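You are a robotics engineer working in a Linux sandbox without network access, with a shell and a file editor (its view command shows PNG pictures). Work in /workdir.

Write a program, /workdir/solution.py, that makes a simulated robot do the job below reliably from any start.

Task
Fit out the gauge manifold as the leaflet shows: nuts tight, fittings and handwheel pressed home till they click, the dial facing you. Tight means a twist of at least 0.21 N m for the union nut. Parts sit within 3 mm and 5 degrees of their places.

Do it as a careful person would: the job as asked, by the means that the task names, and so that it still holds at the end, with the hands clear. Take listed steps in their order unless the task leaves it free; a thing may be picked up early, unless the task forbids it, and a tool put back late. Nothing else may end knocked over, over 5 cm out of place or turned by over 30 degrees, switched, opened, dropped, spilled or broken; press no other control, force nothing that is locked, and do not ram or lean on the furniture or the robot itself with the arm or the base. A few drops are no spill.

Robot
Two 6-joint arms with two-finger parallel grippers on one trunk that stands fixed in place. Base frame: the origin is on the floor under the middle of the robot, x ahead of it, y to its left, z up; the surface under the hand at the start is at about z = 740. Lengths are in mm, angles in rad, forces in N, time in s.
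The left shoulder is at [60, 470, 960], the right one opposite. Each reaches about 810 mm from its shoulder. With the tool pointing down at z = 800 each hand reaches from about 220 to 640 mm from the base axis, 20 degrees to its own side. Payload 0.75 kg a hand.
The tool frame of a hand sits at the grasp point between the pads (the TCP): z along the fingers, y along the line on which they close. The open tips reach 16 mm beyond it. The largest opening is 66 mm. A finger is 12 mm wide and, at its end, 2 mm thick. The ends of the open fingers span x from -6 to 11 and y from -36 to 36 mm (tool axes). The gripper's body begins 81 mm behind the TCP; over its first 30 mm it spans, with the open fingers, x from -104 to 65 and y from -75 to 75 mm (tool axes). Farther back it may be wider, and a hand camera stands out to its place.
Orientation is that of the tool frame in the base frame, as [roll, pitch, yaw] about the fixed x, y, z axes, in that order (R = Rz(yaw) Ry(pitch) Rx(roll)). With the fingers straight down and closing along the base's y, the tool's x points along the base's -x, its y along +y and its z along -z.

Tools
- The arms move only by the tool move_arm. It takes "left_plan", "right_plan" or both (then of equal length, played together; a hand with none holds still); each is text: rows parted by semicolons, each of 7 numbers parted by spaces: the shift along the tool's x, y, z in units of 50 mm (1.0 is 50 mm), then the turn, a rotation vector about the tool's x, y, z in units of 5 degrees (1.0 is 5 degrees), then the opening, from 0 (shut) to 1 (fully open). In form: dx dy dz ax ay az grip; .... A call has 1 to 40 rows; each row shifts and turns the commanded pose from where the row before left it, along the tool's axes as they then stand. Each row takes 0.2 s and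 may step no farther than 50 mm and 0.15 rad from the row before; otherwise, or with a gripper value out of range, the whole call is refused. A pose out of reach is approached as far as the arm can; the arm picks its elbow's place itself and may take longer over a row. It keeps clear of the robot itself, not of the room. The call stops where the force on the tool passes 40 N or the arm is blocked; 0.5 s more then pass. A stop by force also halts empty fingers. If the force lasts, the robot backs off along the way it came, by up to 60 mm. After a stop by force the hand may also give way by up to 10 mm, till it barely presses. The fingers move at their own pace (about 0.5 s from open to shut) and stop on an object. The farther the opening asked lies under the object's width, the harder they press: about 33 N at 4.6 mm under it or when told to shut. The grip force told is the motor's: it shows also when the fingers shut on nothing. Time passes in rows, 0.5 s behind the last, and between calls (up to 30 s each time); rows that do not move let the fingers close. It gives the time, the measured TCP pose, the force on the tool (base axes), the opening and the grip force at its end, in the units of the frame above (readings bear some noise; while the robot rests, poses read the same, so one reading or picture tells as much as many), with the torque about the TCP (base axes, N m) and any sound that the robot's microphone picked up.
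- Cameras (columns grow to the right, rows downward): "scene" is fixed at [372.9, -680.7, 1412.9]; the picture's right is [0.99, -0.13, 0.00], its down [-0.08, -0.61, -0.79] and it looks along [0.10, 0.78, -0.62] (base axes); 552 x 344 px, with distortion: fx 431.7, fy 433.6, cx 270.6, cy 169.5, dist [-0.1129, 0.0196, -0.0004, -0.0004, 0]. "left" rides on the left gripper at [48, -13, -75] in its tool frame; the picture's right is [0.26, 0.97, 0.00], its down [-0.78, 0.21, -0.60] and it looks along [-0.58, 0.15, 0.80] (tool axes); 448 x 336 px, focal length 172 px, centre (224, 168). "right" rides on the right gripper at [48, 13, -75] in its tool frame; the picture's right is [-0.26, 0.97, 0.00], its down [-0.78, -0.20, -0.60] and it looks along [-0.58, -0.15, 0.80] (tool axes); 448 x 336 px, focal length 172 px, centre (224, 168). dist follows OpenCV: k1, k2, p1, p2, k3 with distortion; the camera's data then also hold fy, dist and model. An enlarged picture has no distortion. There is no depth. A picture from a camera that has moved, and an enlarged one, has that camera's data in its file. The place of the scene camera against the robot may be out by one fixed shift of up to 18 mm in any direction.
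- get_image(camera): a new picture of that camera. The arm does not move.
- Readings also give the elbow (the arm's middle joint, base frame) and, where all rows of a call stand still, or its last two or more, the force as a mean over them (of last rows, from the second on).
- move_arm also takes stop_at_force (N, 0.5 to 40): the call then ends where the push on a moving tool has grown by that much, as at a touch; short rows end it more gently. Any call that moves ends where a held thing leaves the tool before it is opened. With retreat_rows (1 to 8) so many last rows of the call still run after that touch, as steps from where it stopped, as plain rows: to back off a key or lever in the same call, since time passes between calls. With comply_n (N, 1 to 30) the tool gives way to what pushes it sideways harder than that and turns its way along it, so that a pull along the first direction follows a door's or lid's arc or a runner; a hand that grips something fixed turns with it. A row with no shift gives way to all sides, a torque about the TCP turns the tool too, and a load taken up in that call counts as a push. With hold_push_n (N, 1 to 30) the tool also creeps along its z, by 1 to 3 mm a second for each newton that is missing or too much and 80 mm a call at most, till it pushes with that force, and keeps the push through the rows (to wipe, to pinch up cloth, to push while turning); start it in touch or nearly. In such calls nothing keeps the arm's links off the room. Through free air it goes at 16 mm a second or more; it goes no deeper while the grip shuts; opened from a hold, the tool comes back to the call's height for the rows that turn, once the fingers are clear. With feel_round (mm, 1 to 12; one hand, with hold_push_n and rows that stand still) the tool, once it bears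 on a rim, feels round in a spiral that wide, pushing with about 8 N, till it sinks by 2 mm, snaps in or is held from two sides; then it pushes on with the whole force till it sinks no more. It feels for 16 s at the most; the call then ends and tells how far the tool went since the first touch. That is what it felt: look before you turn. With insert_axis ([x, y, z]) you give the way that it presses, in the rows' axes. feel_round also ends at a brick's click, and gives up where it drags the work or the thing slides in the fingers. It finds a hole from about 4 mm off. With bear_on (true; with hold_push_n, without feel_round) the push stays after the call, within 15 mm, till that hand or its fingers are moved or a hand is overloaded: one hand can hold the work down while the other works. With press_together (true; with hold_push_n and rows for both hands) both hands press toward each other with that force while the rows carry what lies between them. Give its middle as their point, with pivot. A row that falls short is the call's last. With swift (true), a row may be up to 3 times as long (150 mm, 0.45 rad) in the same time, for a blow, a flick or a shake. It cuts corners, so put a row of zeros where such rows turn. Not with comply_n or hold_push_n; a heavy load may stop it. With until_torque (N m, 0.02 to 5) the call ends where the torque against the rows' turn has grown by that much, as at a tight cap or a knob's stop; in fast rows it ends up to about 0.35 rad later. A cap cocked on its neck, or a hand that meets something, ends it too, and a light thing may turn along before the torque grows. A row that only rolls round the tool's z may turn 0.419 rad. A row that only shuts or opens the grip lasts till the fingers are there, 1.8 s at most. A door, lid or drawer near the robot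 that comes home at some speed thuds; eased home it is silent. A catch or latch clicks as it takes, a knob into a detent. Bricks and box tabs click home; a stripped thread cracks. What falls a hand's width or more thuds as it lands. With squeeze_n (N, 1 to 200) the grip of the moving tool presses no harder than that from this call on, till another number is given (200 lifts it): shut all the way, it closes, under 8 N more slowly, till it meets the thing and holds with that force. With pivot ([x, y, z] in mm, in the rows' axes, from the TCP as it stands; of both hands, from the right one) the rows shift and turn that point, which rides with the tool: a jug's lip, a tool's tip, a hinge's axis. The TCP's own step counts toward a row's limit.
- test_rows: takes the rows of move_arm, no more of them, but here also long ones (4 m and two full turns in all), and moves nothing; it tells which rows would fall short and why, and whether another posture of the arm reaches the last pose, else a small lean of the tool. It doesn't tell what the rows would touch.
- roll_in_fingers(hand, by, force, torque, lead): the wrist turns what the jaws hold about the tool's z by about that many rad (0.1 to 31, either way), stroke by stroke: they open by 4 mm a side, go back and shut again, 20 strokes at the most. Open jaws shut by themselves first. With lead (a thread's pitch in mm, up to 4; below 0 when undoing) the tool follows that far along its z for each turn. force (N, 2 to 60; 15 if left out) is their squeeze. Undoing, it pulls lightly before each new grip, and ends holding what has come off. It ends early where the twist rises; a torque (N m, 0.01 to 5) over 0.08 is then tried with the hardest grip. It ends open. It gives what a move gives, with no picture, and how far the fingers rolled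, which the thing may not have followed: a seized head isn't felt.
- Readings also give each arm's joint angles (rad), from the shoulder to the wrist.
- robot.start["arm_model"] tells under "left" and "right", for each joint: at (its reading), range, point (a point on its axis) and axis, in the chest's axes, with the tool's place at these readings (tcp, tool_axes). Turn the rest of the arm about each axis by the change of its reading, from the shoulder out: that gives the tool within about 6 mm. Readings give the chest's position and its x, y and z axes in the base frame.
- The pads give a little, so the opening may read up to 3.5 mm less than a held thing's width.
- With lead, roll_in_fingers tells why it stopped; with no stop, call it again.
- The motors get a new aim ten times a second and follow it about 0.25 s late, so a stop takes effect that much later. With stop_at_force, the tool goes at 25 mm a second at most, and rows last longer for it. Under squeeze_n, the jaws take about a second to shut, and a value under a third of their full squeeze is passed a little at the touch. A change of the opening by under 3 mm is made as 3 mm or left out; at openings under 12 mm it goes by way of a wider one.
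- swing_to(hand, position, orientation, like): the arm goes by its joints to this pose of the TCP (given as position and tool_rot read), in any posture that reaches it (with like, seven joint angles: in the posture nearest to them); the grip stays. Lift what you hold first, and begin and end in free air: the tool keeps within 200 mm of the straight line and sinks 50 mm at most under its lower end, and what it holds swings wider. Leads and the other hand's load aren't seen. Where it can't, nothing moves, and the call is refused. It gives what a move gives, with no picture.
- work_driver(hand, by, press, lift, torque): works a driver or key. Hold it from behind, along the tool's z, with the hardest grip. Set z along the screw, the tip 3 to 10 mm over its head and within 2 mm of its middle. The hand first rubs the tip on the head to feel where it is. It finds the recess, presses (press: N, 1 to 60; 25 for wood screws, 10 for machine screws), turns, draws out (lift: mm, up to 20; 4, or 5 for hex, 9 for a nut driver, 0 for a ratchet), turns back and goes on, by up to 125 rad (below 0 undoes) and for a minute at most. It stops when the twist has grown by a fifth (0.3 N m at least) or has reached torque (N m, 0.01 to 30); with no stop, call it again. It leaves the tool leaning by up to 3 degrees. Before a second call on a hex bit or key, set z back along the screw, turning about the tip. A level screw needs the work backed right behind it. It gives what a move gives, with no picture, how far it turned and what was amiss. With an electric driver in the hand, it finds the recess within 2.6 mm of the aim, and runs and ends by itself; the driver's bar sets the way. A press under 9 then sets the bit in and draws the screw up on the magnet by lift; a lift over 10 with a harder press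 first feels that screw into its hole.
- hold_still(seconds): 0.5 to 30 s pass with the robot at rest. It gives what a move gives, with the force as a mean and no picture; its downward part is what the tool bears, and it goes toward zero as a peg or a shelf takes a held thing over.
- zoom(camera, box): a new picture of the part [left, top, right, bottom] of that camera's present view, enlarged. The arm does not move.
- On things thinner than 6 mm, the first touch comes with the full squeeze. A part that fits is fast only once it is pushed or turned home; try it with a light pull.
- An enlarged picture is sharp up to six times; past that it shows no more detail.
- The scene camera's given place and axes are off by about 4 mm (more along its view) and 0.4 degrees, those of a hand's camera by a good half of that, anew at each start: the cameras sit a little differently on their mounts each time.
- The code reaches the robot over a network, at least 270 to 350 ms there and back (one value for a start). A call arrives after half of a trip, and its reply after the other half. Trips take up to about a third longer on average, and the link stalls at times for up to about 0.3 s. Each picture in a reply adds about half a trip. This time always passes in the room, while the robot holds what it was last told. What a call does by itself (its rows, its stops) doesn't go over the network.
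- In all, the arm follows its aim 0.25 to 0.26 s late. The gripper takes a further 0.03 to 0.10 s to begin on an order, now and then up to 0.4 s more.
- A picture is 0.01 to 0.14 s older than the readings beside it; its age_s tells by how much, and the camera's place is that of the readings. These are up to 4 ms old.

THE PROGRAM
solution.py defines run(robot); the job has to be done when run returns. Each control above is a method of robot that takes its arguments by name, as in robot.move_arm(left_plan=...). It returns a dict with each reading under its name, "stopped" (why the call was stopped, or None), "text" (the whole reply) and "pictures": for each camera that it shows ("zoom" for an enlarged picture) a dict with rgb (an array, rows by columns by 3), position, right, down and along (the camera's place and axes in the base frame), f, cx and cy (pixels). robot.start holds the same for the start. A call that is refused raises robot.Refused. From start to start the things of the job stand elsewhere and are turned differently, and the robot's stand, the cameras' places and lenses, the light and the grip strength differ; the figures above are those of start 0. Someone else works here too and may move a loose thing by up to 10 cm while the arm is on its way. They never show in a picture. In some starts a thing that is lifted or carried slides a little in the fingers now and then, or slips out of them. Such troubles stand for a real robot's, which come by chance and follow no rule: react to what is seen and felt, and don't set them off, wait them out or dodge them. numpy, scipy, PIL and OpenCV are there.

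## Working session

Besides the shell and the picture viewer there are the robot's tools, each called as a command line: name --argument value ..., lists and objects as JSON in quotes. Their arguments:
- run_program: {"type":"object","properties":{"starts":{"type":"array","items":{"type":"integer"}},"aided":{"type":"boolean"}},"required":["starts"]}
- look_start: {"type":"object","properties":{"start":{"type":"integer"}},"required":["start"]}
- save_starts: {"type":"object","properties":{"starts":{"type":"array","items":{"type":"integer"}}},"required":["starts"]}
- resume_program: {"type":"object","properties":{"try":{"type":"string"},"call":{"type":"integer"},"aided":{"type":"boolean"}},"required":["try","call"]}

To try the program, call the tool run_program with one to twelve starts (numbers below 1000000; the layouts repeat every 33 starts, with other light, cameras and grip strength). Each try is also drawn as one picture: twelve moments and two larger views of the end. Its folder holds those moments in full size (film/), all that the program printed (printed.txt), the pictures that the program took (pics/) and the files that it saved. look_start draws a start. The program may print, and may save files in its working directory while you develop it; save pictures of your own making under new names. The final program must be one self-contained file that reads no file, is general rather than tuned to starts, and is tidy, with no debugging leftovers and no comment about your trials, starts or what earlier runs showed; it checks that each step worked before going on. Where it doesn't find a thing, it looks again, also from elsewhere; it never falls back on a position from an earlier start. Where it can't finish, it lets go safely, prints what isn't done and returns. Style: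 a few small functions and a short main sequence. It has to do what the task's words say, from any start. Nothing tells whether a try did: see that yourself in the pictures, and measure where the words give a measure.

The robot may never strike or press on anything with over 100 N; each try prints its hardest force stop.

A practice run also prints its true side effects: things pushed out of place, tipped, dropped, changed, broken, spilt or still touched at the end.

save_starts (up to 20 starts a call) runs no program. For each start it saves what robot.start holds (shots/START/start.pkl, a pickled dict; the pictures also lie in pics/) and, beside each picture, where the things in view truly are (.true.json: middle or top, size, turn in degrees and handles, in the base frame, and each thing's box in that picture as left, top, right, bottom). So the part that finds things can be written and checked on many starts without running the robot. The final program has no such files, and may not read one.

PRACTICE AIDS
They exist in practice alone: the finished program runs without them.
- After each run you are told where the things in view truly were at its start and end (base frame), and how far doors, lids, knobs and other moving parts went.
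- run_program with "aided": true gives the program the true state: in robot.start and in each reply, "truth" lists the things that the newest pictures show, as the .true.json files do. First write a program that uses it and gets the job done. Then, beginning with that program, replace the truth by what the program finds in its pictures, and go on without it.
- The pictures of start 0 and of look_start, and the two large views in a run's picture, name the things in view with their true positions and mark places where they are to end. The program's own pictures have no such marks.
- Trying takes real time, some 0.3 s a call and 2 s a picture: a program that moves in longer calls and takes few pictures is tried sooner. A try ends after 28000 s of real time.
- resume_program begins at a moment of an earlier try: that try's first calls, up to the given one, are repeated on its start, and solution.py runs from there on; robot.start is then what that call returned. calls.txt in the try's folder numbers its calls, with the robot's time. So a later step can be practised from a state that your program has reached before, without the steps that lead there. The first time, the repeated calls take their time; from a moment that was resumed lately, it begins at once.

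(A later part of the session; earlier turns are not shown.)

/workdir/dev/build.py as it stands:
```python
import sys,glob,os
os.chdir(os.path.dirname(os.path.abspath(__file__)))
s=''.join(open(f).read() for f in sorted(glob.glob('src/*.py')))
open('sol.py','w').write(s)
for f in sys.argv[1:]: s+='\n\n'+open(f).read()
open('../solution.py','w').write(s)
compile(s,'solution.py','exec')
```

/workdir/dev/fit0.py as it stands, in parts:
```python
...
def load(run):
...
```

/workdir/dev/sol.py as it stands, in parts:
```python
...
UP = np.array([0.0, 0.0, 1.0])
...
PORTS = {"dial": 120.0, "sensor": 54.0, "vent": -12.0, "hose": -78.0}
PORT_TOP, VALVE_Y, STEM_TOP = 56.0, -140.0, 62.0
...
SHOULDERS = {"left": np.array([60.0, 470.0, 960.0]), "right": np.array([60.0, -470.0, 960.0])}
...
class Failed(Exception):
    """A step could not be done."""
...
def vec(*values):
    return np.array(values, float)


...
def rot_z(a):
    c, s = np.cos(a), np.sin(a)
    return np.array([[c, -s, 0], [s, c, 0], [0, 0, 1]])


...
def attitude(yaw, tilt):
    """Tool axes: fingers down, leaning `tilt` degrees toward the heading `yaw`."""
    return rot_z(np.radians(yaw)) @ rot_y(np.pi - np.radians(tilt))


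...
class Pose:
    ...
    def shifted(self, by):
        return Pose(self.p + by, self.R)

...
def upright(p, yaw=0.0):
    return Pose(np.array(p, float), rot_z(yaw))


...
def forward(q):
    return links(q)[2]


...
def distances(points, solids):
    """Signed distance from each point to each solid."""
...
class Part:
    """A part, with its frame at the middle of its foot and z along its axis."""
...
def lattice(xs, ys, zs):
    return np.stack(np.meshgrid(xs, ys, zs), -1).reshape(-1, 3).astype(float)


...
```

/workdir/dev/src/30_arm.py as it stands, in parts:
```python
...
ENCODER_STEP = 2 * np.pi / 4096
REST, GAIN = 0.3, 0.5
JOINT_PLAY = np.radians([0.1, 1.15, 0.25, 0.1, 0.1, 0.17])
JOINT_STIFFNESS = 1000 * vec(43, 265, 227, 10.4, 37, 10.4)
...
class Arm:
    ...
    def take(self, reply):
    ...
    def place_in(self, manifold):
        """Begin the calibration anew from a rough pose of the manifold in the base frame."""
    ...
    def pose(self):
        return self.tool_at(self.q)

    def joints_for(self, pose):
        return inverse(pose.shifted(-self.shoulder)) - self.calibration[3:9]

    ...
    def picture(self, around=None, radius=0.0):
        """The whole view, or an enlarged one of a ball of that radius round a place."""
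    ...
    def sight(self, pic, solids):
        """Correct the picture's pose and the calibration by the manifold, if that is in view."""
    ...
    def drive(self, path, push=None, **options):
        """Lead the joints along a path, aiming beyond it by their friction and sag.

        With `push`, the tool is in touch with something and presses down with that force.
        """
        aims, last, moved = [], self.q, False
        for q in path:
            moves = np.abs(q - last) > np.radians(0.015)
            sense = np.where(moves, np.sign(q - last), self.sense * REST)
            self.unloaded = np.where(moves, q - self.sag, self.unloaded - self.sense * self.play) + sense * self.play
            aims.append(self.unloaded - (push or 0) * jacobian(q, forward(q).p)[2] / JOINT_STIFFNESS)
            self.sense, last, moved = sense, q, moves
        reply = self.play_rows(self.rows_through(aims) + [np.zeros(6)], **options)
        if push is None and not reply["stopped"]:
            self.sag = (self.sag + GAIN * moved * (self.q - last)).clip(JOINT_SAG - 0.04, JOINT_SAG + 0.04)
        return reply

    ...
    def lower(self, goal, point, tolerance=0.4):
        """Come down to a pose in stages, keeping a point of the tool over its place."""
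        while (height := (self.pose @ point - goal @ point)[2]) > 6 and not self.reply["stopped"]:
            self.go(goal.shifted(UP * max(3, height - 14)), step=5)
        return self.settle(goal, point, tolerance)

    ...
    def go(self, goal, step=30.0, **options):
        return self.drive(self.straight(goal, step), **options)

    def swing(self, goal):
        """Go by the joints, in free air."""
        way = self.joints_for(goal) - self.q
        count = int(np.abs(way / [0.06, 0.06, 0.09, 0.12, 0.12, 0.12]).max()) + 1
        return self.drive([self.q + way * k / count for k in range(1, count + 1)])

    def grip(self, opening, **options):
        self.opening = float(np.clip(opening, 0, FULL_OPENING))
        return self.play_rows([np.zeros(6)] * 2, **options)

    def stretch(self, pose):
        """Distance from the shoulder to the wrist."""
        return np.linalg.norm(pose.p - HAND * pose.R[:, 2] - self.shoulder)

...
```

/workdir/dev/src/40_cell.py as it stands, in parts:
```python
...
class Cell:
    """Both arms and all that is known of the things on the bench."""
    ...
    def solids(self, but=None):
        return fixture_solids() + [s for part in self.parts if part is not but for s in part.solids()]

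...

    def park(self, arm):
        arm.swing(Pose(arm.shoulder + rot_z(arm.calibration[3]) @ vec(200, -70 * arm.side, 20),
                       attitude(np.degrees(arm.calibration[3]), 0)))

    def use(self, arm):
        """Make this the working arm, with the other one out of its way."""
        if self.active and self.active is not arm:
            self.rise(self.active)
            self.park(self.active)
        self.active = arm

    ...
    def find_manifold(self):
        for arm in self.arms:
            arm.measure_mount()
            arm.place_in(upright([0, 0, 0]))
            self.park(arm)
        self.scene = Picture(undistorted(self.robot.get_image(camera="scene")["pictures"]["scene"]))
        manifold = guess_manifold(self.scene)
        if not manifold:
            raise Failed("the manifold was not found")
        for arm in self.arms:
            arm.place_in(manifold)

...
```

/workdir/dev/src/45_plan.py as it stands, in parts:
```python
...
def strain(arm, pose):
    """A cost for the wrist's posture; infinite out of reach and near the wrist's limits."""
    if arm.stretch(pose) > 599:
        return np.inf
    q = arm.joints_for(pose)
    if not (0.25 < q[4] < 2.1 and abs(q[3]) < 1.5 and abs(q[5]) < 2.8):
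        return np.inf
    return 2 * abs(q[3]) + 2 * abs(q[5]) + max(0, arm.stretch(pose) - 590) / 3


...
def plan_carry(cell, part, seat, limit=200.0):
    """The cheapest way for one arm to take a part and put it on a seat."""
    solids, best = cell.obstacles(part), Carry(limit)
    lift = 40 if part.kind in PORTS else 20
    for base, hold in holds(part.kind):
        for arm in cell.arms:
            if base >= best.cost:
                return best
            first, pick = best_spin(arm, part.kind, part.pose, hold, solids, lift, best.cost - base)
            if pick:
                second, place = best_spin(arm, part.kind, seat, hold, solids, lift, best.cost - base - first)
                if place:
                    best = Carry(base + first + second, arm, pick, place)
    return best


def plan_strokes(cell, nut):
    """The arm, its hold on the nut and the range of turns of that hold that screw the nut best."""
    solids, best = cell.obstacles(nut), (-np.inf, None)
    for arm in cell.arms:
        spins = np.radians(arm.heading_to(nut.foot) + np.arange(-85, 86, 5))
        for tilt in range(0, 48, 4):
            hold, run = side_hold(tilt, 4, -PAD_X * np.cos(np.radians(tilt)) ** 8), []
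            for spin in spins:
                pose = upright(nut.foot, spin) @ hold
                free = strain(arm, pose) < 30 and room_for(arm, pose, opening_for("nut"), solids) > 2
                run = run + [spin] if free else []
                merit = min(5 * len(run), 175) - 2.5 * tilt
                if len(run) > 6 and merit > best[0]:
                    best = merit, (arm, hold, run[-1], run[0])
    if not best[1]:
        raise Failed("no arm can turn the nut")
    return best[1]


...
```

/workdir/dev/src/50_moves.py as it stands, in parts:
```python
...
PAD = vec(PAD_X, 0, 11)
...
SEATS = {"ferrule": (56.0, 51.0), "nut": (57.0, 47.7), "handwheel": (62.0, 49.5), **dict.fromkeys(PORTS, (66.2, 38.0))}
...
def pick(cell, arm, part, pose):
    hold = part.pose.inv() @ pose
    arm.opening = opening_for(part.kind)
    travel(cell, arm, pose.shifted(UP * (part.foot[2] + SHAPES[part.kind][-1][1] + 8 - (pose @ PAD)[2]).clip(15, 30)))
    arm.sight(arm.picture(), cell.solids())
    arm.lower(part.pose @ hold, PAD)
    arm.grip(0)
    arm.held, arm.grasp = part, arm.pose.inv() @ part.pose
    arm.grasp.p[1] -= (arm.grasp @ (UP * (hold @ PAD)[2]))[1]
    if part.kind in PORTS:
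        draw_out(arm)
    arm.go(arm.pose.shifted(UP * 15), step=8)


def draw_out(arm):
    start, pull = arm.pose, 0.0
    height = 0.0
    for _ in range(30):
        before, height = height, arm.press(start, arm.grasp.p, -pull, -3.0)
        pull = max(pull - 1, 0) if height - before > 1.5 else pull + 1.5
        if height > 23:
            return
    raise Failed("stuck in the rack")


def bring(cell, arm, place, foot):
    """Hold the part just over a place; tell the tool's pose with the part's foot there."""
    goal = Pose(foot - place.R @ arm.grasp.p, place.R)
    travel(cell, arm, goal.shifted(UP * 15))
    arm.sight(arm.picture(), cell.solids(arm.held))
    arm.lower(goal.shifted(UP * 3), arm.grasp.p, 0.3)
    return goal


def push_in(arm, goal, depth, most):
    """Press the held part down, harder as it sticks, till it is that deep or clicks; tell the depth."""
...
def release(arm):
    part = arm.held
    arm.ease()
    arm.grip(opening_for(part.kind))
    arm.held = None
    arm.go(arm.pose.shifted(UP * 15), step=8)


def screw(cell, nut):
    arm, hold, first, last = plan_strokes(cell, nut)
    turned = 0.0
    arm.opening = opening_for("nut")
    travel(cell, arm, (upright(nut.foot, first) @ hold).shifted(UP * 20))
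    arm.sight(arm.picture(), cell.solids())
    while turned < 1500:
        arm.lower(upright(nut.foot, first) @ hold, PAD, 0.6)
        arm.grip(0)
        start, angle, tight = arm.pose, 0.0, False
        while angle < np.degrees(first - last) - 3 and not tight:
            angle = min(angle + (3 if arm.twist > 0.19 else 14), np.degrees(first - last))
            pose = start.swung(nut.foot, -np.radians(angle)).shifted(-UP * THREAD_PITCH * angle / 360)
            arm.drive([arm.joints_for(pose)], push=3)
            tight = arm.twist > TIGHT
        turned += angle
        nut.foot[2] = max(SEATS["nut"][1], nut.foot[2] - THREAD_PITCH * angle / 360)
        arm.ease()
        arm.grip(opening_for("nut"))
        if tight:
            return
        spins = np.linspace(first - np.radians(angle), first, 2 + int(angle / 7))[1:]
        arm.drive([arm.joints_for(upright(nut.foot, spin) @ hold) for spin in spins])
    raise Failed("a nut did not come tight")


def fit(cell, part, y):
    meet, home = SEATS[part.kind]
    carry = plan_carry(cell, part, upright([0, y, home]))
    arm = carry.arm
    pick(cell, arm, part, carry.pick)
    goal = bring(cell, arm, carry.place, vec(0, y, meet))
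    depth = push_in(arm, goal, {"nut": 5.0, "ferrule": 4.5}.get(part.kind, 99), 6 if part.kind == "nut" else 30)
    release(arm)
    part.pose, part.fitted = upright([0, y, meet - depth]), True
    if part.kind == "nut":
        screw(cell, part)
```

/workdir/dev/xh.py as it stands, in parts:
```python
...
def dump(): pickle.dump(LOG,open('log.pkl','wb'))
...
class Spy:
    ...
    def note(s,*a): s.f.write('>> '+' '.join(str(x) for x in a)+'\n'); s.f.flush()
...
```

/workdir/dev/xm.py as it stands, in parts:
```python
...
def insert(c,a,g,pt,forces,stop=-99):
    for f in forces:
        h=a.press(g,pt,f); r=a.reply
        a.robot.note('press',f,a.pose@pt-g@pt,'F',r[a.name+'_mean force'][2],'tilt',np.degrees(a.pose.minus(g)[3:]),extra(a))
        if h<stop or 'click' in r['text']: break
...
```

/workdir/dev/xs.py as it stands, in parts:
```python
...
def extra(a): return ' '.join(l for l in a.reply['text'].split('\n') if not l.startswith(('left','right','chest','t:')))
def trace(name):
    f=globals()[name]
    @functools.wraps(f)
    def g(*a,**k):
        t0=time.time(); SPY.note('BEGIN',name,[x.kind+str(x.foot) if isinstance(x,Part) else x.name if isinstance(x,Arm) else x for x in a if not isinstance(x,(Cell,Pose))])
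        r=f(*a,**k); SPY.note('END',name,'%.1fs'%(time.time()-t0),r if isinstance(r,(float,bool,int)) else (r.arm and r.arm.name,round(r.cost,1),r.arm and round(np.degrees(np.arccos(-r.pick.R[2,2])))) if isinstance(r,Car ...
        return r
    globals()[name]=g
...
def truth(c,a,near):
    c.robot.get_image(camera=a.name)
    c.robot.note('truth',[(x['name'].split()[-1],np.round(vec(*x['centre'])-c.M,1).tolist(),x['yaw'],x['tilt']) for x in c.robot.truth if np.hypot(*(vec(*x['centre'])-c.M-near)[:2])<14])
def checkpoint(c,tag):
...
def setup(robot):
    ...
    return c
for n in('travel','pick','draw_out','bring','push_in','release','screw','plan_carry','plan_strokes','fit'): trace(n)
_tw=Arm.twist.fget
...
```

```bash
cd /workdir; python3 - <<'E'
import pickle,numpy as np,glob
np.set_printoptions(precision=1,suppress=True,linewidth=250)
f=sorted(glob.glob('runs/*/out.pkl'))[-1]; print(f)
o=pickle.load(open(f,'rb'))
for m in o:
    L=np.array(o[m]); print(m,'\n rad',np.sqrt((L[...,0]**2).mean(0)),'tan',np.sqrt((L[...,1]**2).mean(0)),'\n z',L[...,2].mean(0),'dz sd',np.diff(L[...,2]).std(0),'ang',L[...,3].mean(0)[[0,4,9,13]])
E
```

```text
runs/025_start6/out.pkl
r.3 g.5 
 rad [1.4 0.7 0.8 0.7 0.4 1.  1.  1.4 1.2 1.4 1.  0.9 1.2 1.3] tan [0.6 0.8 0.6 0.2 0.5 0.4 0.4 0.5 0.5 0.3 0.4 0.5 0.5 0.4] 
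 z [ 4.3  4.   4.9  4.5  4.4  2.1 -0.4 -3.6 -5.3 -7.5 -7.1 -6.4 -5.5 -5.1] dz sd [1.3 1.9 1.6 1.  1.7 2.  1.8 2.1 2.4 0.3 0.6 1.  1.4] ang [0.3 0.3 0.4 0.5]
r1 g.5 
 rad [1.2 1.5 1.9 0.9 0.6 1.2 1.5 1.6 1.5 1.7 2.1 1.1 1.  0.9] tan [0.6 0.6 0.4 0.4 0.5 0.4 0.3 0.2 0.2 0.5 0.6 0.4 0.5 0.4] 
 z [ 5.9  3.4  2.8  1.7  0.1 -1.8 -3.5 -4.9 -6.9 -8.4 -8.9 -7.5 -6.6 -6.2] dz sd [1.4 1.1 2.8 2.4 1.9 1.6 1.7 2.3 1.4 2.9 1.3 0.5 1.2] ang [0.3 0.4 0.4 0.3]
r.3 g.8 
 rad [0.9 0.9 0.7 1.1 0.6 1.  1.2 1.3 0.9 1.9 1.3 1.1 1.4 1.2] tan [0.7 0.7 0.4 0.5 0.5 0.4 0.7 0.5 0.5 0.6 0.5 0.4 0.4 0.8] 
 z [ 5.5  4.9  5.2  5.1  4.8  2.6 -0.2 -2.8 -5.6 -9.1 -7.3 -6.1 -5.1 -4. ] dz sd [1.7 1.  0.9 0.9 2.1 2.2 2.8 2.  2.5 1.7 1.3 1.6 1.2] ang [0.3 0.3 0.6 0.5]
r.3 g.3 
 rad [1.5 1.5 0.8 0.8 0.7 1.1 1.3 1.  1.4 1.5 1.4 1.2 0.7 1.2] tan [0.6 0.3 0.5 0.4 0.4 0.4 0.4 0.4 0.5 0.2 0.5 0.8 0.9 0.5] 
 z [ 5.9  5.7  6.3  6.2  5.6  3.1 -0.  -2.2 -3.6 -6.5 -6.3 -5.4 -4.3 -3.7] dz sd [2.7 1.7 1.  0.9 2.5 1.6 1.2 1.7 2.4 1.4 0.6 0.7 1.4] ang [0.4 0.4 0.7 0.5]
r.3 g.5 L 
 rad [1.  1.  1.2 0.9 1.1 1.4 1.3 0.8 0.8 1.  0.8 0.8 0.9 0.6] tan [0.6 0.6 0.3 0.5 0.4 0.4 0.3 0.4 0.4 0.5 0.4 0.4 0.3 0.2] 
 z [ 4.9  5.1  4.6  4.3  5.3  1.4 -0.2 -1.8 -3.2 -5.9 -4.4 -2.4  0.6  3.2] dz sd [2.1 1.9 1.  2.3 2.8 2.4 1.  1.3 2.1 1.3 1.1 1.6 1.2] ang [0.3 0.3 0.5 0.3]
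```

```bash
cd /workdir; python3 - <<'E'
import pickle,numpy as np,glob,re,sys
sys.path.insert(0,'/workdir/dev'); from sol import *
np.set_printoptions(precision=2,suppress=True,linewidth=250)
o=pickle.load(open('runs/025_start6/out.pkl','rb')); L=np.array([o[m] for m in o])
for k,c in enumerate([(560,0,0),(590,0,20),(575,20,-20),(590,20,0),(585,40,10),(540,10,0),(595,10,-15),(570,30,25)]):
    print(c,'settle rad %.2f'%np.sqrt((L[:,k,2:5,0]**2).mean()),'dz %.2f'%np.diff(L[:,k,1:5,2]).std(),'down rad %.2f mean %.2f'%(np.sqrt((L[:,k,5:10,0]**2).mean()),L[:,k,5:10,0].mean()),'dz %.2f'%np.diff(L[:,k,4:10,2]).std())
G=[]
for l in open('runs/025_start6/spy.txt'):
    if l.startswith('>> goal'): G.append([np.array(x.split(),float) for x in re.findall(r'\[([^\]]*)\]',l)])
G=np.array(G); q=G[:,0]+G[:,1]; aim=q-G[:,2]
for s in (1+16*25+2,1+16*26+2):
  for k in range(s,s+14): print(k,'daim',(aim[k]-aim[k-1])[[0,1,2,4]],'dq',(q[k]-q[k-1])[[0,1,2,4]],'e',G[k,2][[0,1,2,4]])
  print()
E
```

```text
(560, 0, 0) settle rad 0.61 dz 0.82 down rad 1.30 mean 0.01 dz 1.72
(590, 0, 20) settle rad 0.93 dz 1.50 down rad 1.79 mean 0.17 dz 2.58
(575, 20, -20) settle rad 0.73 dz 1.03 down rad 1.43 mean 0.42 dz 1.62
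(590, 20, 0) settle rad 1.44 dz 2.51 down rad 1.36 mean 0.09 dz 2.50
(585, 40, 10) settle rad 0.81 dz 1.09 down rad 0.78 mean -0.00 dz 2.00
(540, 10, 0) settle rad 0.56 dz 0.24 down rad 0.71 mean -0.07 dz 1.28
(595, 10, -15) settle rad 1.29 dz 3.31 down rad 1.40 mean -0.10 dz 2.35
(570, 30, 25) settle rad 0.77 dz 1.22 down rad 1.17 mean -0.65 dz 2.17
403 daim [ 0.03  0.75  0.14 -1.02] dq [ 0.05  0.79 -0.19 -0.41] e [-0.13 -0.59  0.28  0.24]
404 daim [-0.23 -0.8   0.18  0.33] dq [-0.02  0.    0.01  0.01] e [ 0.08  0.21  0.11 -0.08]
405 daim [ 0.07 -0.24  0.05 -0.08] dq [-0.01  0.03 -0.09  0.01] e [-0.    0.48 -0.03  0.01]
406 daim [ 0.03 -0.07  0.01  0.18] dq [ 0.    0.   -0.01 -0.02] e [-0.03  0.55 -0.05 -0.19]
407 daim [-0.01 -0.03  0.02  0.07] dq [ 0.   -0.03  0.1  -0.06] e [-0.02  0.55  0.03 -0.32]
408 daim [ 0.14  1.27  0.   -0.33] dq [0.03 0.04 0.02 0.01] e [-0.13 -0.68  0.05  0.02]
409 daim [-0.23  0.04 -0.01 -0.08] dq [ 0.    0.15 -0.02 -0.02] e [ 0.1  -0.57  0.04  0.08]
410 daim [ 0.    0.15  0.   -0.08] dq [ 0.    0.02  0.02 -0.09] e [ 0.1  -0.7   0.06  0.07]
411 daim [ 0.01  0.02  0.01 -0.05] dq [-0.05  0.22  0.    0.  ] e [ 0.04 -0.5   0.05  0.12]
412 daim [ 0.19  0.23  0.   -0.16] dq [-0.    0.12  0.   -0.23] e [-0.15 -0.61  0.05  0.05]
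413 daim [ 0.   -2.66  0.    0.46] dq [ 0.01  0.06 -0.21  0.64] e [-0.14  2.11 -0.16  0.23]
414 daim [-0.07  0.08  0.    0.08] dq [ 0.   -0.07 -0.02  0.  ] e [-0.07  1.96 -0.18  0.15]
415 daim [-0.02 -0.08  0.    0.08] dq [ 0.   -0.03 -0.02 -0.02] e [-0.05  2.01 -0.2   0.05]
416 daim [ 0.   -0.02 -0.    0.05] dq [ 0.   -0.05 -0.07  0.01] e [-0.05  1.98 -0.27  0.01]

419 daim [ 0.05  0.79 -0.01 -1.02] dq [ 0.11  0.74 -0.12 -0.43] e [-0.21 -0.54  0.11  0.43]
420 daim [0.04 0.   0.02 0.43] dq [ 0.11  0.05 -0.07  0.24] e [-0.14 -0.49  0.02  0.24]
421 daim [-0.24  0.   -0.   -0.17] dq [ 0.01  0.1  -0.12 -0.29] e [ 0.11 -0.39 -0.1   0.12]
422 daim [-0.05  0.   -0.01  0.44] dq [-0.03  0.02  0.01  0.08] e [ 0.13 -0.37 -0.08 -0.24]
423 daim [-0.03  0.    0.    0.1 ] dq [-0.02 -0.01  0.    0.22] e [ 0.14 -0.38 -0.08 -0.12]
424 daim [-0.02  0.23  0.   -0.28] dq [-0.06  0.08 -0.03  0.  ] e [ 0.1  -0.53 -0.11  0.16]
425 daim [ 0.    0.06 -0.01 -0.02] dq [ 0.    0.    0.   -0.01] e [ 0.1  -0.59 -0.1   0.17]
426 daim [ 0.2   0.02  0.02 -0.01] dq [ 0.    0.02  0.01 -0.01] e [-0.1  -0.59 -0.11  0.17]
427 daim [ 0.    0.   -0.02 -0.01] dq [ 0.    0.   -0.01  0.  ] e [-0.1  -0.59 -0.1   0.18]
428 daim [ 0.    0.02  0.01 -0.01] dq [ 0.    0.06  0.02 -0.1 ] e [-0.1  -0.55 -0.09  0.09]
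429 daim [ 0.   -2.72  0.    0.49] dq [-0.01 -0.28  0.    0.56] e [-0.11  1.89 -0.09  0.16]
430 daim [ 0.   -0.26  0.01 -0.01] dq [ 0.   -0.01 -0.11  0.24] e [-0.11  2.14 -0.21  0.41]
431 daim [ 0.    0.   -0.01  0.17] dq [ 0.   -0.11 -0.01 -0.  ] e [-0.11  2.03 -0.21  0.24]
432 daim [ 0.   -0.12 -0.    0.1 ] dq [ 0.   -0.06 -0.    0.  ] e [-0.11  2.09 -0.21  0.14]
```

```bash
cd /workdir/dev; python3 - <<'E'
s=open('src/30_arm.py').read()
s=s.replace('REST, GAIN = 0.3, 0.5\n','').replace('self.sense * REST','self.sense * 0.3').replace('GAIN * moved','0.5 * moved')
s=s.replace('''    def grip(self, opening, **options):''','''    def swing_exactly(self, goal):
        """Swing to a pose given outright, so that the commanded pose is known from here on."""
        q = self.joints_for(goal)
        tool = forward(q).shifted(SHOULDERS[self.name])
        self.take(self.robot.swing_to(hand=self.name, position=tool.p.tolist(),
                                      orientation=Rotation.from_matrix(tool.R).as_euler("xyz").tolist()))
        self.aim = self.unloaded = self.q if self.reply["stopped"] else q

    def grip(self, opening, **options):''')
open('src/30_arm.py','w').write(s)
s=open('src/40_cell.py').read()
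a=s.index('    def park('); b=s.index('    def use(')
s=s[:a]+'''    @staticmethod
    def parked(arm):
        waist = arm.calibration[3]
        return Pose(arm.shoulder + rot_z(waist) @ vec(200, -70 * arm.side, 20), attitude(np.degrees(waist), 0))

    def park(self, arm):
        arm.swing(self.parked(arm))

'''+s[b:]
s=s.replace('''            arm.place_in(upright([0, 0, 0]))
            self.park(arm)
''','''            arm.place_in(upright([0, 0, 0]))
            self.park(arm)
            arm.swing_exactly(self.parked(arm))
''')
open('src/40_cell.py','w').write(s)
s=open('src/45_plan.py').read()
s=s.replace("max(0, arm.stretch(pose) - 590) / 3","0.3 * max(0, arm.stretch(pose) - 555)")
s=s.replace("    lift = 40 if part.kind in PORTS else 20\n","    lift = 30 if part.kind in PORTS else 15\n")
s=s.replace("strain(arm, pose) < 30 and","strain(arm, pose) < 17 and")
open('src/45_plan.py','w').write(s)
s=open('src/50_moves.py').read()
s=s.replace('''    arm.sight(arm.picture(), cell.solids())
    arm.lower(part.pose @ hold, PAD)
''','''    if not cell.look_at(arm, part):
        return False
    arm.lower(part.pose @ hold, PAD, 0.8)
''').replace('''    arm.go(arm.pose.shifted(UP * 15), step=8)


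def draw_out''','''    arm.go(arm.pose.shifted(UP * 15), step=8)
    return True


def draw_out''')
s=s.replace("arm.lower(goal.shifted(UP * 3), arm.grasp.p, 0.3)","arm.lower(goal.shifted(UP * 2), arm.grasp.p, 0.5)").replace("PAD, 0.6)","PAD, 1.0)")
s=s.replace("        pull = max(pull - 1, 0) if height - before > 1.5 else pull + 1.5\n","        pull += 1.5 if height - before < 1.5 else -1.0 if height - before > 4.5 else 0.0\n")
s=s[:s.index('def fit(')]+'''def free_spot(cell):
    """A clear place on the bench that both arms reach well."""
    spots = lattice(np.arange(-160, -79, 10), np.arange(-220, 180, 10), [0])
    room = distances(spots + 5 * UP, cell.solids()).min(1)
    far = np.max([np.linalg.norm((spots - arm.shoulder)[:, :2], axis=1) for arm in cell.arms], 0)
    return upright(spots[np.argmin(far.clip(540) - 8 * room.clip(0, 50))])


def set_down(cell, part, carry, spot):
    if pick(cell, carry.arm, part, carry.pick):
        push_in(carry.arm, bring(cell, carry.arm, carry.place, spot.p), 2.5, 2)
        release(carry.arm)
        part.pose = spot


def fit(cell, kind, y):
    meet, home = SEATS[kind]
    seat = upright([0, y, home + (3 if kind == "ferrule" else 0)])
    for _ in range(6):
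        spare = [part for part in cell.parts if part.kind == kind and not part.fitted]
        spot = free_spot(cell)
        limit = 200 if kind in PORTS else plan_carry(cell, Part(kind, spot), seat).cost + 25
        part, carry = min(((part, plan_carry(cell, part, seat, limit)) for part in spare), key=lambda way: way[1].cost)
        if not carry.arm:
            part, carry = min(((part, plan_carry(cell, part, spot)) for part in spare), key=lambda way: way[1].cost)
            if not carry.arm:
                raise Failed(f"no arm can get at the {kind}")
            set_down(cell, part, carry, spot)
        elif pick(cell, carry.arm, part, carry.pick):
            break
    arm = carry.arm
    goal = bring(cell, arm, carry.place, vec(0, y, meet))
    depth = push_in(arm, goal, {"nut": 5.0, "ferrule": 4.0}.get(kind, 99), 6 if kind == "nut" else 30)
    release(arm)
    part.pose, part.fitted = upright([0, y, meet - depth]), True
    if kind == "nut":
        screw(cell, part)
'''
open('src/50_moves.py','w').write(s)
s=open('xs.py').read()
s=s.replace("for n in('travel',","""def look_truth(c,a,part):
    a.sight(a.picture(),c.solids())
    if part.kind in PORTS: return True
    T=[vec(*x['centre'])-c.M for x in c.robot.truth if x['name'].split()[-1]==part.kind and x['centre'][2]<760]
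    others=[p for p in c.parts if p is not part and p.kind==part.kind]
    T=[t for t in T if all(np.hypot(*(t-o.foot)[:2])>6 for o in others)]
    t=min(T,key=lambda t:np.hypot(*(t-part.foot)[:2])); d=np.hypot(*(t-part.foot)[:2]); part.pose=upright([*t[:2],0]); c.robot.note('look',d); return d<4
Cell.look_at=look_truth
for n in('set_down','travel',""")
s=s.replace("def trace(name):\n    f=globals()[name]\n","def trace(name):\n    f=globals()[name]\n    if name in('plan_carry','travel'): return\n")
open('xs.py','w').write(s)
E
cat > e7.py <<'E'
STEPS=[(k,PORTS[n],n) for k in('ferrule','nut') for n in('dial','hose','sensor','vent')]+[(n,PORTS[n],'') for n in('hose','vent','dial','sensor')]+[('handwheel',VALVE_Y,'')]
def run(robot):
    c=setup(robot); checkpoint(c,'cal')
    try:
        for kind,y,n in STEPS:
            fit(c,kind,y); truth(c,c.active,vec(0,y,0)); checkpoint(c,kind+n)
    except Exception as e:
        import traceback; print(traceback.format_exc()[-300:])
    dump()
E
python3 build.py xh.py xs.py e7.py
```

```text
(no output)
```

run_program --starts '[5]' --aided true

```text
start 5: the program ran to its end; ended at 1405 s after 875 calls; force stops 9, the hardest at 57 N; side effects: none; picture: runs/026_start5/film.png
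truly, at the start (base frame, mm): sealing ferrule middle [380.0, 16.0, 746.0], turned 67.0 degrees; sealing ferrule middle [526.0, 28.0, 746.0], turned 166.0 degrees; sealing ferrule middle [489.0, 127.0, 746.0], turned 107.0 degrees; sealing ferrule middle [276.0, 120.0, 746.0], turned -121.0 degrees; union nut middle [275.0, -151.0, 749.0], turned 96.0 degrees; dial gauge middle [570.0, -40.0, 792.0], turned -90.0 degrees; union nut middle [359.0, -276.0, 749.0], turned -39.0 degrees; vacuum sensor middle [570.0, 100.0, 792.0], turned -90.0 degrees; union nut middle [450.0, -264.0, 749.0], turned -32.0 degrees; vent fitting middle [570.0, -110.0, 779.0], turned -90.0 degrees; union nut middle [318.0, -4.0, 749.0], turned -147.0 degrees; hose nozzle middle [570.0, 30.0, 783.0], turned -90.0 degrees; valve handwheel middle [423.0, 212.0, 752.0], turned 163.0 degrees
truly, at the end (base frame, mm): sealing ferrule middle [460.0, -78.0, 797.0], turned 38.0 degrees; sealing ferrule middle [423.0, 66.0, 748.0], turned -47.0 degrees; union nut middle [460.0, 54.0, 797.0], turned -70.0 degrees; dial gauge middle [461.0, 129.0, 844.0], turned -91.0 degrees; union nut middle [460.0, -78.0, 797.0], turned 120.0 degrees; vacuum sensor middle [425.0, 44.0, 783.0], turned -85.0 degrees; union nut middle [425.0, -218.0, 749.0], turned 87.0 degrees; vent fitting middle [460.0, -12.0, 813.0], turned -85.0 degrees; union nut middle [460.0, 120.0, 797.0], turned 31.0 degrees; hose nozzle middle [411.0, -58.0, 766.0], turned 77.0 degrees; valve handwheel middle [460.0, -140.0, 802.0], turned 113.0 degrees; leaflet middle [841.0, -17.0, 873.0], turned -78.0 degrees
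```

```bash
cd /workdir; grep '^>>' runs/026_start5/spy.txt | grep -E 'END (fit|push|screw|draw)|truth|CHECK|look' | cut -c4-170 | head -90
```

```text
CHECKPOINT cal 29
look 0.0
END push_in 8.4s 5.094478634181215
END fit 29.8s 
truth [('ferrule', [1.0, 120.0, 58.0], -101.0, 0)]
CHECKPOINT ferruledial 53
look 0.0
END push_in 10.7s 4.038171370212524
END fit 36.2s 
truth [('ferrule', [0.0, -77.0, 58.0], 47.0, 0)]
CHECKPOINT ferrulehose 82
look 0.0
END push_in 8.7s 4.242789340501432
END fit 34.8s 
truth [('ferrule', [0.0, 54.0, 57.0], 67.0, 0)]
CHECKPOINT ferrulesensor 109
look 0.0
END push_in 12.8s 4.418155140687496
END fit 31.4s 
truth [('ferrule', [1.0, -13.0, 57.0], 145.0, 0)]
CHECKPOINT ferrulevent 140
look 0.0
END push_in 4.7s 7.826790265502595
END screw 148.6s 
END fit 171.5s 
truth [('ferrule', [0.0, 120.0, 57.0], -110.0, 0), ('nut', [0.0, 120.0, 57.0], 30.0, 0)]
CHECKPOINT nutdial 266
look 0.0
END push_in 3.4s 5.450294452560527
END screw 149.7s 
END fit 174.8s 
truth [('ferrule', [0.0, -78.0, 57.0], 39.0, 0), ('nut', [0.0, -78.0, 57.0], 119.0, 0)]
CHECKPOINT nuthose 398
look 0.0
END push_in 2.8s 5.327106051586682
END screw 137.4s 
END fit 168.0s 
truth [('ferrule', [0.0, 54.0, 57.0], 65.0, 0), ('nut', [0.0, 54.0, 57.0], -70.0, 0)]
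CHECKPOINT nutsensor 532
look 0.0
END push_in 6.6s 1.8464824287682688
END screw 27.8s 
END fit 58.6s 
truth []
CHECKPOINT nutvent 597
END draw_out 8.5s 
END push_in 27.3s 61.62005453493711
END fit 57.8s 
truth [('ferrule', [0.0, -78.0, 57.0], 38.0, 0), ('nut', [0.0, -78.0, 57.0], 120.0, 0)]
CHECKPOINT hose 644
END draw_out 10.2s 
END push_in 15.5s 44.06210319436117
END fit 52.2s 
truth [('fitting', [0.0, -12.0, 73.0], -85.0, 0)]
CHECKPOINT vent 696
END draw_out 7.7s 
END push_in 33.0s 0.9881694470272464
END fit 75.7s 
truth [('ferrule', [0.0, 120.0, 57.0], -111.0, 0), ('gauge', [1.0, 129.0, 104.0], -91.0, 12), ('nut', [0.0, 120.0, 57.0], 31.0, 0)]
CHECKPOINT dial 750
END draw_out 12.0s 
END push_in 35.9s 76.26187453264394
END fit 82.5s 
truth [('ferrule', [0.0, 54.0, 57.0], 65.0, 0), ('nut', [0.0, 54.0, 57.0], -70.0, 0)]
CHECKPOINT sensor 813
look 0.0
END push_in 2.9s -1.7396547817546413
look 1.0
END push_in 18.6s 12.223835696146935
END fit 68.4s 
truth [('handwheel', [0.0, -140.0, 62.0], 113.0, 0)]
CHECKPOINT handwheel 875
```

```bash
cd /workdir; cat > dev/sect.sh <<'E'
#!/bin/bash
# sect.sh run from_checkpoint to_checkpoint
awk "/CHECKPOINT $2 /{f=1} /CHECKPOINT $3 /{f=0} f" /workdir/runs/$1/spy.txt | grep -E '^>>|stop' | grep -v '>> goal' | sed 's/  */ /g; s/^>> //' | cut -c1-${4:-150}
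E
chmod +x dev/sect.sh; dev/sect.sh 026_start5 nutsensor hose | head -120
```

```text
CHECKPOINT nutsensor 532
BEGIN fit ['nut', -12.0]
BEGIN pick ['right', 'nut[ -10. -264. 0.]']
look 0.0
settle 2 [-0.22 -0.01 -1.14]
END pick 10.6s True
BEGIN bring ['right', array([ 0., -12., 57.])]
stopped in row 4 (right hand): the held thing left the tool; the commanded pose is now the measured one
settle 10 [-3.54 4.45 1.85]
END bring 10.9s 
BEGIN push_in ['right', 5.0, 6]
press 0.0 [ 3.51 -4.48 -0.16] F 0 tilt [-0.42 -0.19 -0.51] w 0.0 
press 1.0 [ 3.78 -4.51 -0.56] F 0 tilt [-0.42 -0.31 -0.48] w 0.0 
press 2.0 [ 3.69 -5.1 -0.81] F 0 tilt [-0.59 -0.3 -0.46] w 0.0 
press 3.0 [ 3.77 -4.73 -1.19] F 0 tilt [-0.43 -0.32 -0.48] w 0.0 
press 4.0 [ 3.77 -5.28 -1.64] F 0 tilt [-0.55 -0.34 -0.47] w 0.0 
press 5.0 [ 4.25 -5.86 -1.88] F 0 tilt [-0.58 -0.32 -0.44] w 0.0 
press 6.0 [ 4.08 -6.22 -1.85] F 0 tilt [-0.66 -0.26 -0.45] w 0.0 
END push_in 6.6s 1.8464824287682688
BEGIN release ['right']
END release 2.5s 
BEGIN screw ['nut[ 0. -12. 55.15]']
BEGIN plan_strokes ['nut[ 0. -12. 55.15]']
END plan_strokes 0.5s 
settle 5 [-0.42 -0.25 -0.64]
twist 0.01 p [ 2.12 -13.65 73.93] F [15.6, 17.2, -0.8]
twist 0.03 p [ 3.02 -15.64 72.88] F [21.1, 22.3, -1.1]
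twist 0.03 p [ 3.02 -15.64 72.88] F [21.1, 22.3, -1.1]
twist 0.00 p [ 3.44 -16.68 72.74] F [19.8, 20.6, -0.8]
twist 0.00 p [ 3.44 -16.68 72.74] F [19.8, 20.6, -0.8]
twist -0.00 p [ 1.3 -16.9 73.1] F [2.9, 1.9, -2.9]
twist -0.00 p [ 1.3 -16.9 73.1] F [2.9, 1.9, -2.9]
twist -0.01 p [ 0.99 -17.25 72.96] F [11.9, 12.6, -2.5]
twist -0.01 p [ 0.99 -17.25 72.96] F [11.9, 12.6, -2.5]
twist 0.03 p [ -0.09 -16.45 73.11] F [6.0, 7.4, -4.3]
twist 0.03 p [ -0.09 -16.45 73.11] F [6.0, 7.4, -4.3]
twist 0.03 p [ -1.32 -16.45 72.75] F [-15.7, -21.2, 4.6]
twist 0.03 p [ -1.32 -16.45 72.75] F [-15.7, -21.2, 4.6]
twist 0.07 p [ 0.01 -16.96 72.79] F [-16.0, -21.8, 3.7]
twist 0.07 p [ 0.01 -16.96 72.79] F [-16.0, -21.8, 3.7]
twist 0.06 p [ -0.55 -16.7 73.01] F [-15.6, -22.1, 4.4]
twist 0.06 p [ -0.55 -16.7 73.01] F [-15.6, -22.1, 4.4]
twist 0.03 p [ -1.11 -15.51 72.09] F [-15.3, -22.0, 3.6]
twist 0.03 p [ -1.11 -15.51 72.09] F [-15.3, -22.0, 3.6]
twist -0.00 p [ -0.79 -14.77 69. ] F [11.7, 11.8, 4.4]
stops so far: 1, the hardest at 40 N
stopped in row 7 (right hand): the force on the tool passed its limit at 40 N (the readings are from after the stop); the commanded pose is now the me
stops so far: 1, the hardest at 40 N
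stops so far: 1, the hardest at 40 N
stops so far: 1, the hardest at 40 N
stops so far: 1, the hardest at 40 N
stops so far: 1, the hardest at 40 N
stops so far: 1, the hardest at 40 N
stops so far: 1, the hardest at 40 N
settle 7 [ 0.57 0. 10.77]
stops so far: 1, the hardest at 40 N
twist -0.02 p [ 0.49 -13.07 65.62] F [-20.4, -20.6, -0.6]
stops so far: 1, the hardest at 40 N
twist 0.55 p [ -0.25 -11.79 65.46] F [10.8, 13.2, 0.0]
stops so far: 1, the hardest at 40 N
stops so far: 1, the hardest at 40 N
END screw 27.8s 
END fit 58.6s 
truth []
CHECKPOINT nutvent 597
BEGIN fit ['hose', -78.0]
BEGIN pick ['left', 'hose[110. 30. 4.]']
stops so far: 1, the hardest at 40 N
stops so far: 1, the hardest at 40 N
stops so far: 1, the hardest at 40 N
stops so far: 1, the hardest at 40 N
stops so far: 1, the hardest at 40 N
stops so far: 1, the hardest at 40 N
stops so far: 1, the hardest at 40 N
stops so far: 1, the hardest at 40 N
settle 4 [-0.49 -0.2 4.07]
stops so far: 1, the hardest at 40 N
BEGIN draw_out ['left']
stops so far: 1, the hardest at 40 N
press -0.0 [-1.04 0.28 0.03] F 0 tilt [ 0.2 0.14 -0.39] w 16.7 stops so far: 1, the hardest at 40 N
stops so far: 1, the hardest at 40 N
press -1.5 [-1.35 0.38 0.12] F 0 tilt [ 0.01 0.43 -0.32] w 16.7 stops so far: 1, the hardest at 40 N
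stops so far: 1, the hardest at 40 N
press -3.0 [-0.18 -0.23 2.03] F 0 tilt [ 0.06 0. -0.22] w 16.7 stops so far: 1, the hardest at 40 N
stops so far: 1, the hardest at 40 N
press -3.0 [ 0.41 -0.55 2.83] F 0 tilt [-0.01 -0.09 -0.21] w 16.7 stops so far: 1, the hardest at 40 N
stops so far: 1, the hardest at 40 N
press -4.5 [ 0.75 -0.83 3.92] F 0 tilt [ 0.13 -0.4 -0.21] w 16.7 stops so far: 1, the hardest at 40 N
stops so far: 1, the hardest at 40 N
press -6.0 [ 0.65 -0.93 4.73] F 0 tilt [ 0.13 -0.26 -0.16] w 16.7 stops so far: 1, the hardest at 40 N
stops so far: 1, the hardest at 40 N
press -7.5 [ 0.87 -0.67 5.77] F 0 tilt [ 0.21 -0.32 -0.17] w 16.7 stops so far: 1, the hardest at 40 N
stops so far: 1, the hardest at 40 N
press -9.0 [ 4.4 -3.07 15.27] F 0 tilt [-0.38 -1.26 -0.24] w 16.7 stops so far: 1, the hardest at 40 N
stops so far: 1, the hardest at 40 N
press -8.0 [ 6.15 -4.47 27.42] F 0 tilt [-0.54 -1.94 -0.78] w 16.7 stops so far: 1, the hardest at 40 N
END draw_out 8.5s 
stops so far: 1, the hardest at 40 N
END pick 20.6s True
BEGIN bring ['left', array([ 0. , -78. , 66.2])]
stops so far: 1, the hardest at 40 N
stops so far: 1, the hardest at 40 N
stops so far: 1, the hardest at 40 N
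stops so far: 1, the hardest at 40 N
settle 2 [0.4 0.16 0.93]
END bring 7.0s 
BEGIN push_in ['left', 99, 30]
stops so far: 1, the hardest at 40 N
press 0.0 [ 0.26 -1.5 0.67] F 0 tilt [-0.51 -0.01 -0. ] w 16.7 stops so far: 1, the hardest at 40 N
stops so far: 1, the hardest at 40 N
press 1.0 [ 0.28 -1.47 0.66] F 0 tilt [-0.51 -0.01 -0. ] w 16.7 stops so far: 1, the hardest at 40 N
stops so far: 1, the hardest at 40 N
press 2.0 [ 0.39 -1.22 0.68] F 0 tilt [-0.48 0.01 0.01] w 16.7 stops so far: 1, the hardest at 40 N
stops so far: 1, the hardest at 40 N
press 3.0 [-0.05 -0.8 0.64] F 0 tilt [-0.35 0.12 0.04] w 16.7 stops so far: 1, the hardest at 40 N
stops so far: 1, the hardest at 40 N
press 4.0 [-0.23 -0.56 0.66] F 0 tilt [-0.34 0.31 0.15] w 16.7 stops so far: 1, the hardest at 40 N
stops so far: 1, the hardest at 40 N
press 5.0 [-0.76 -0.17 0.74] F 0 tilt [ 0.11 0.07 -0.14] w 16.7 stops so far: 1, the hardest at 40 N
stops so far: 1, the hardest at 40 N
```

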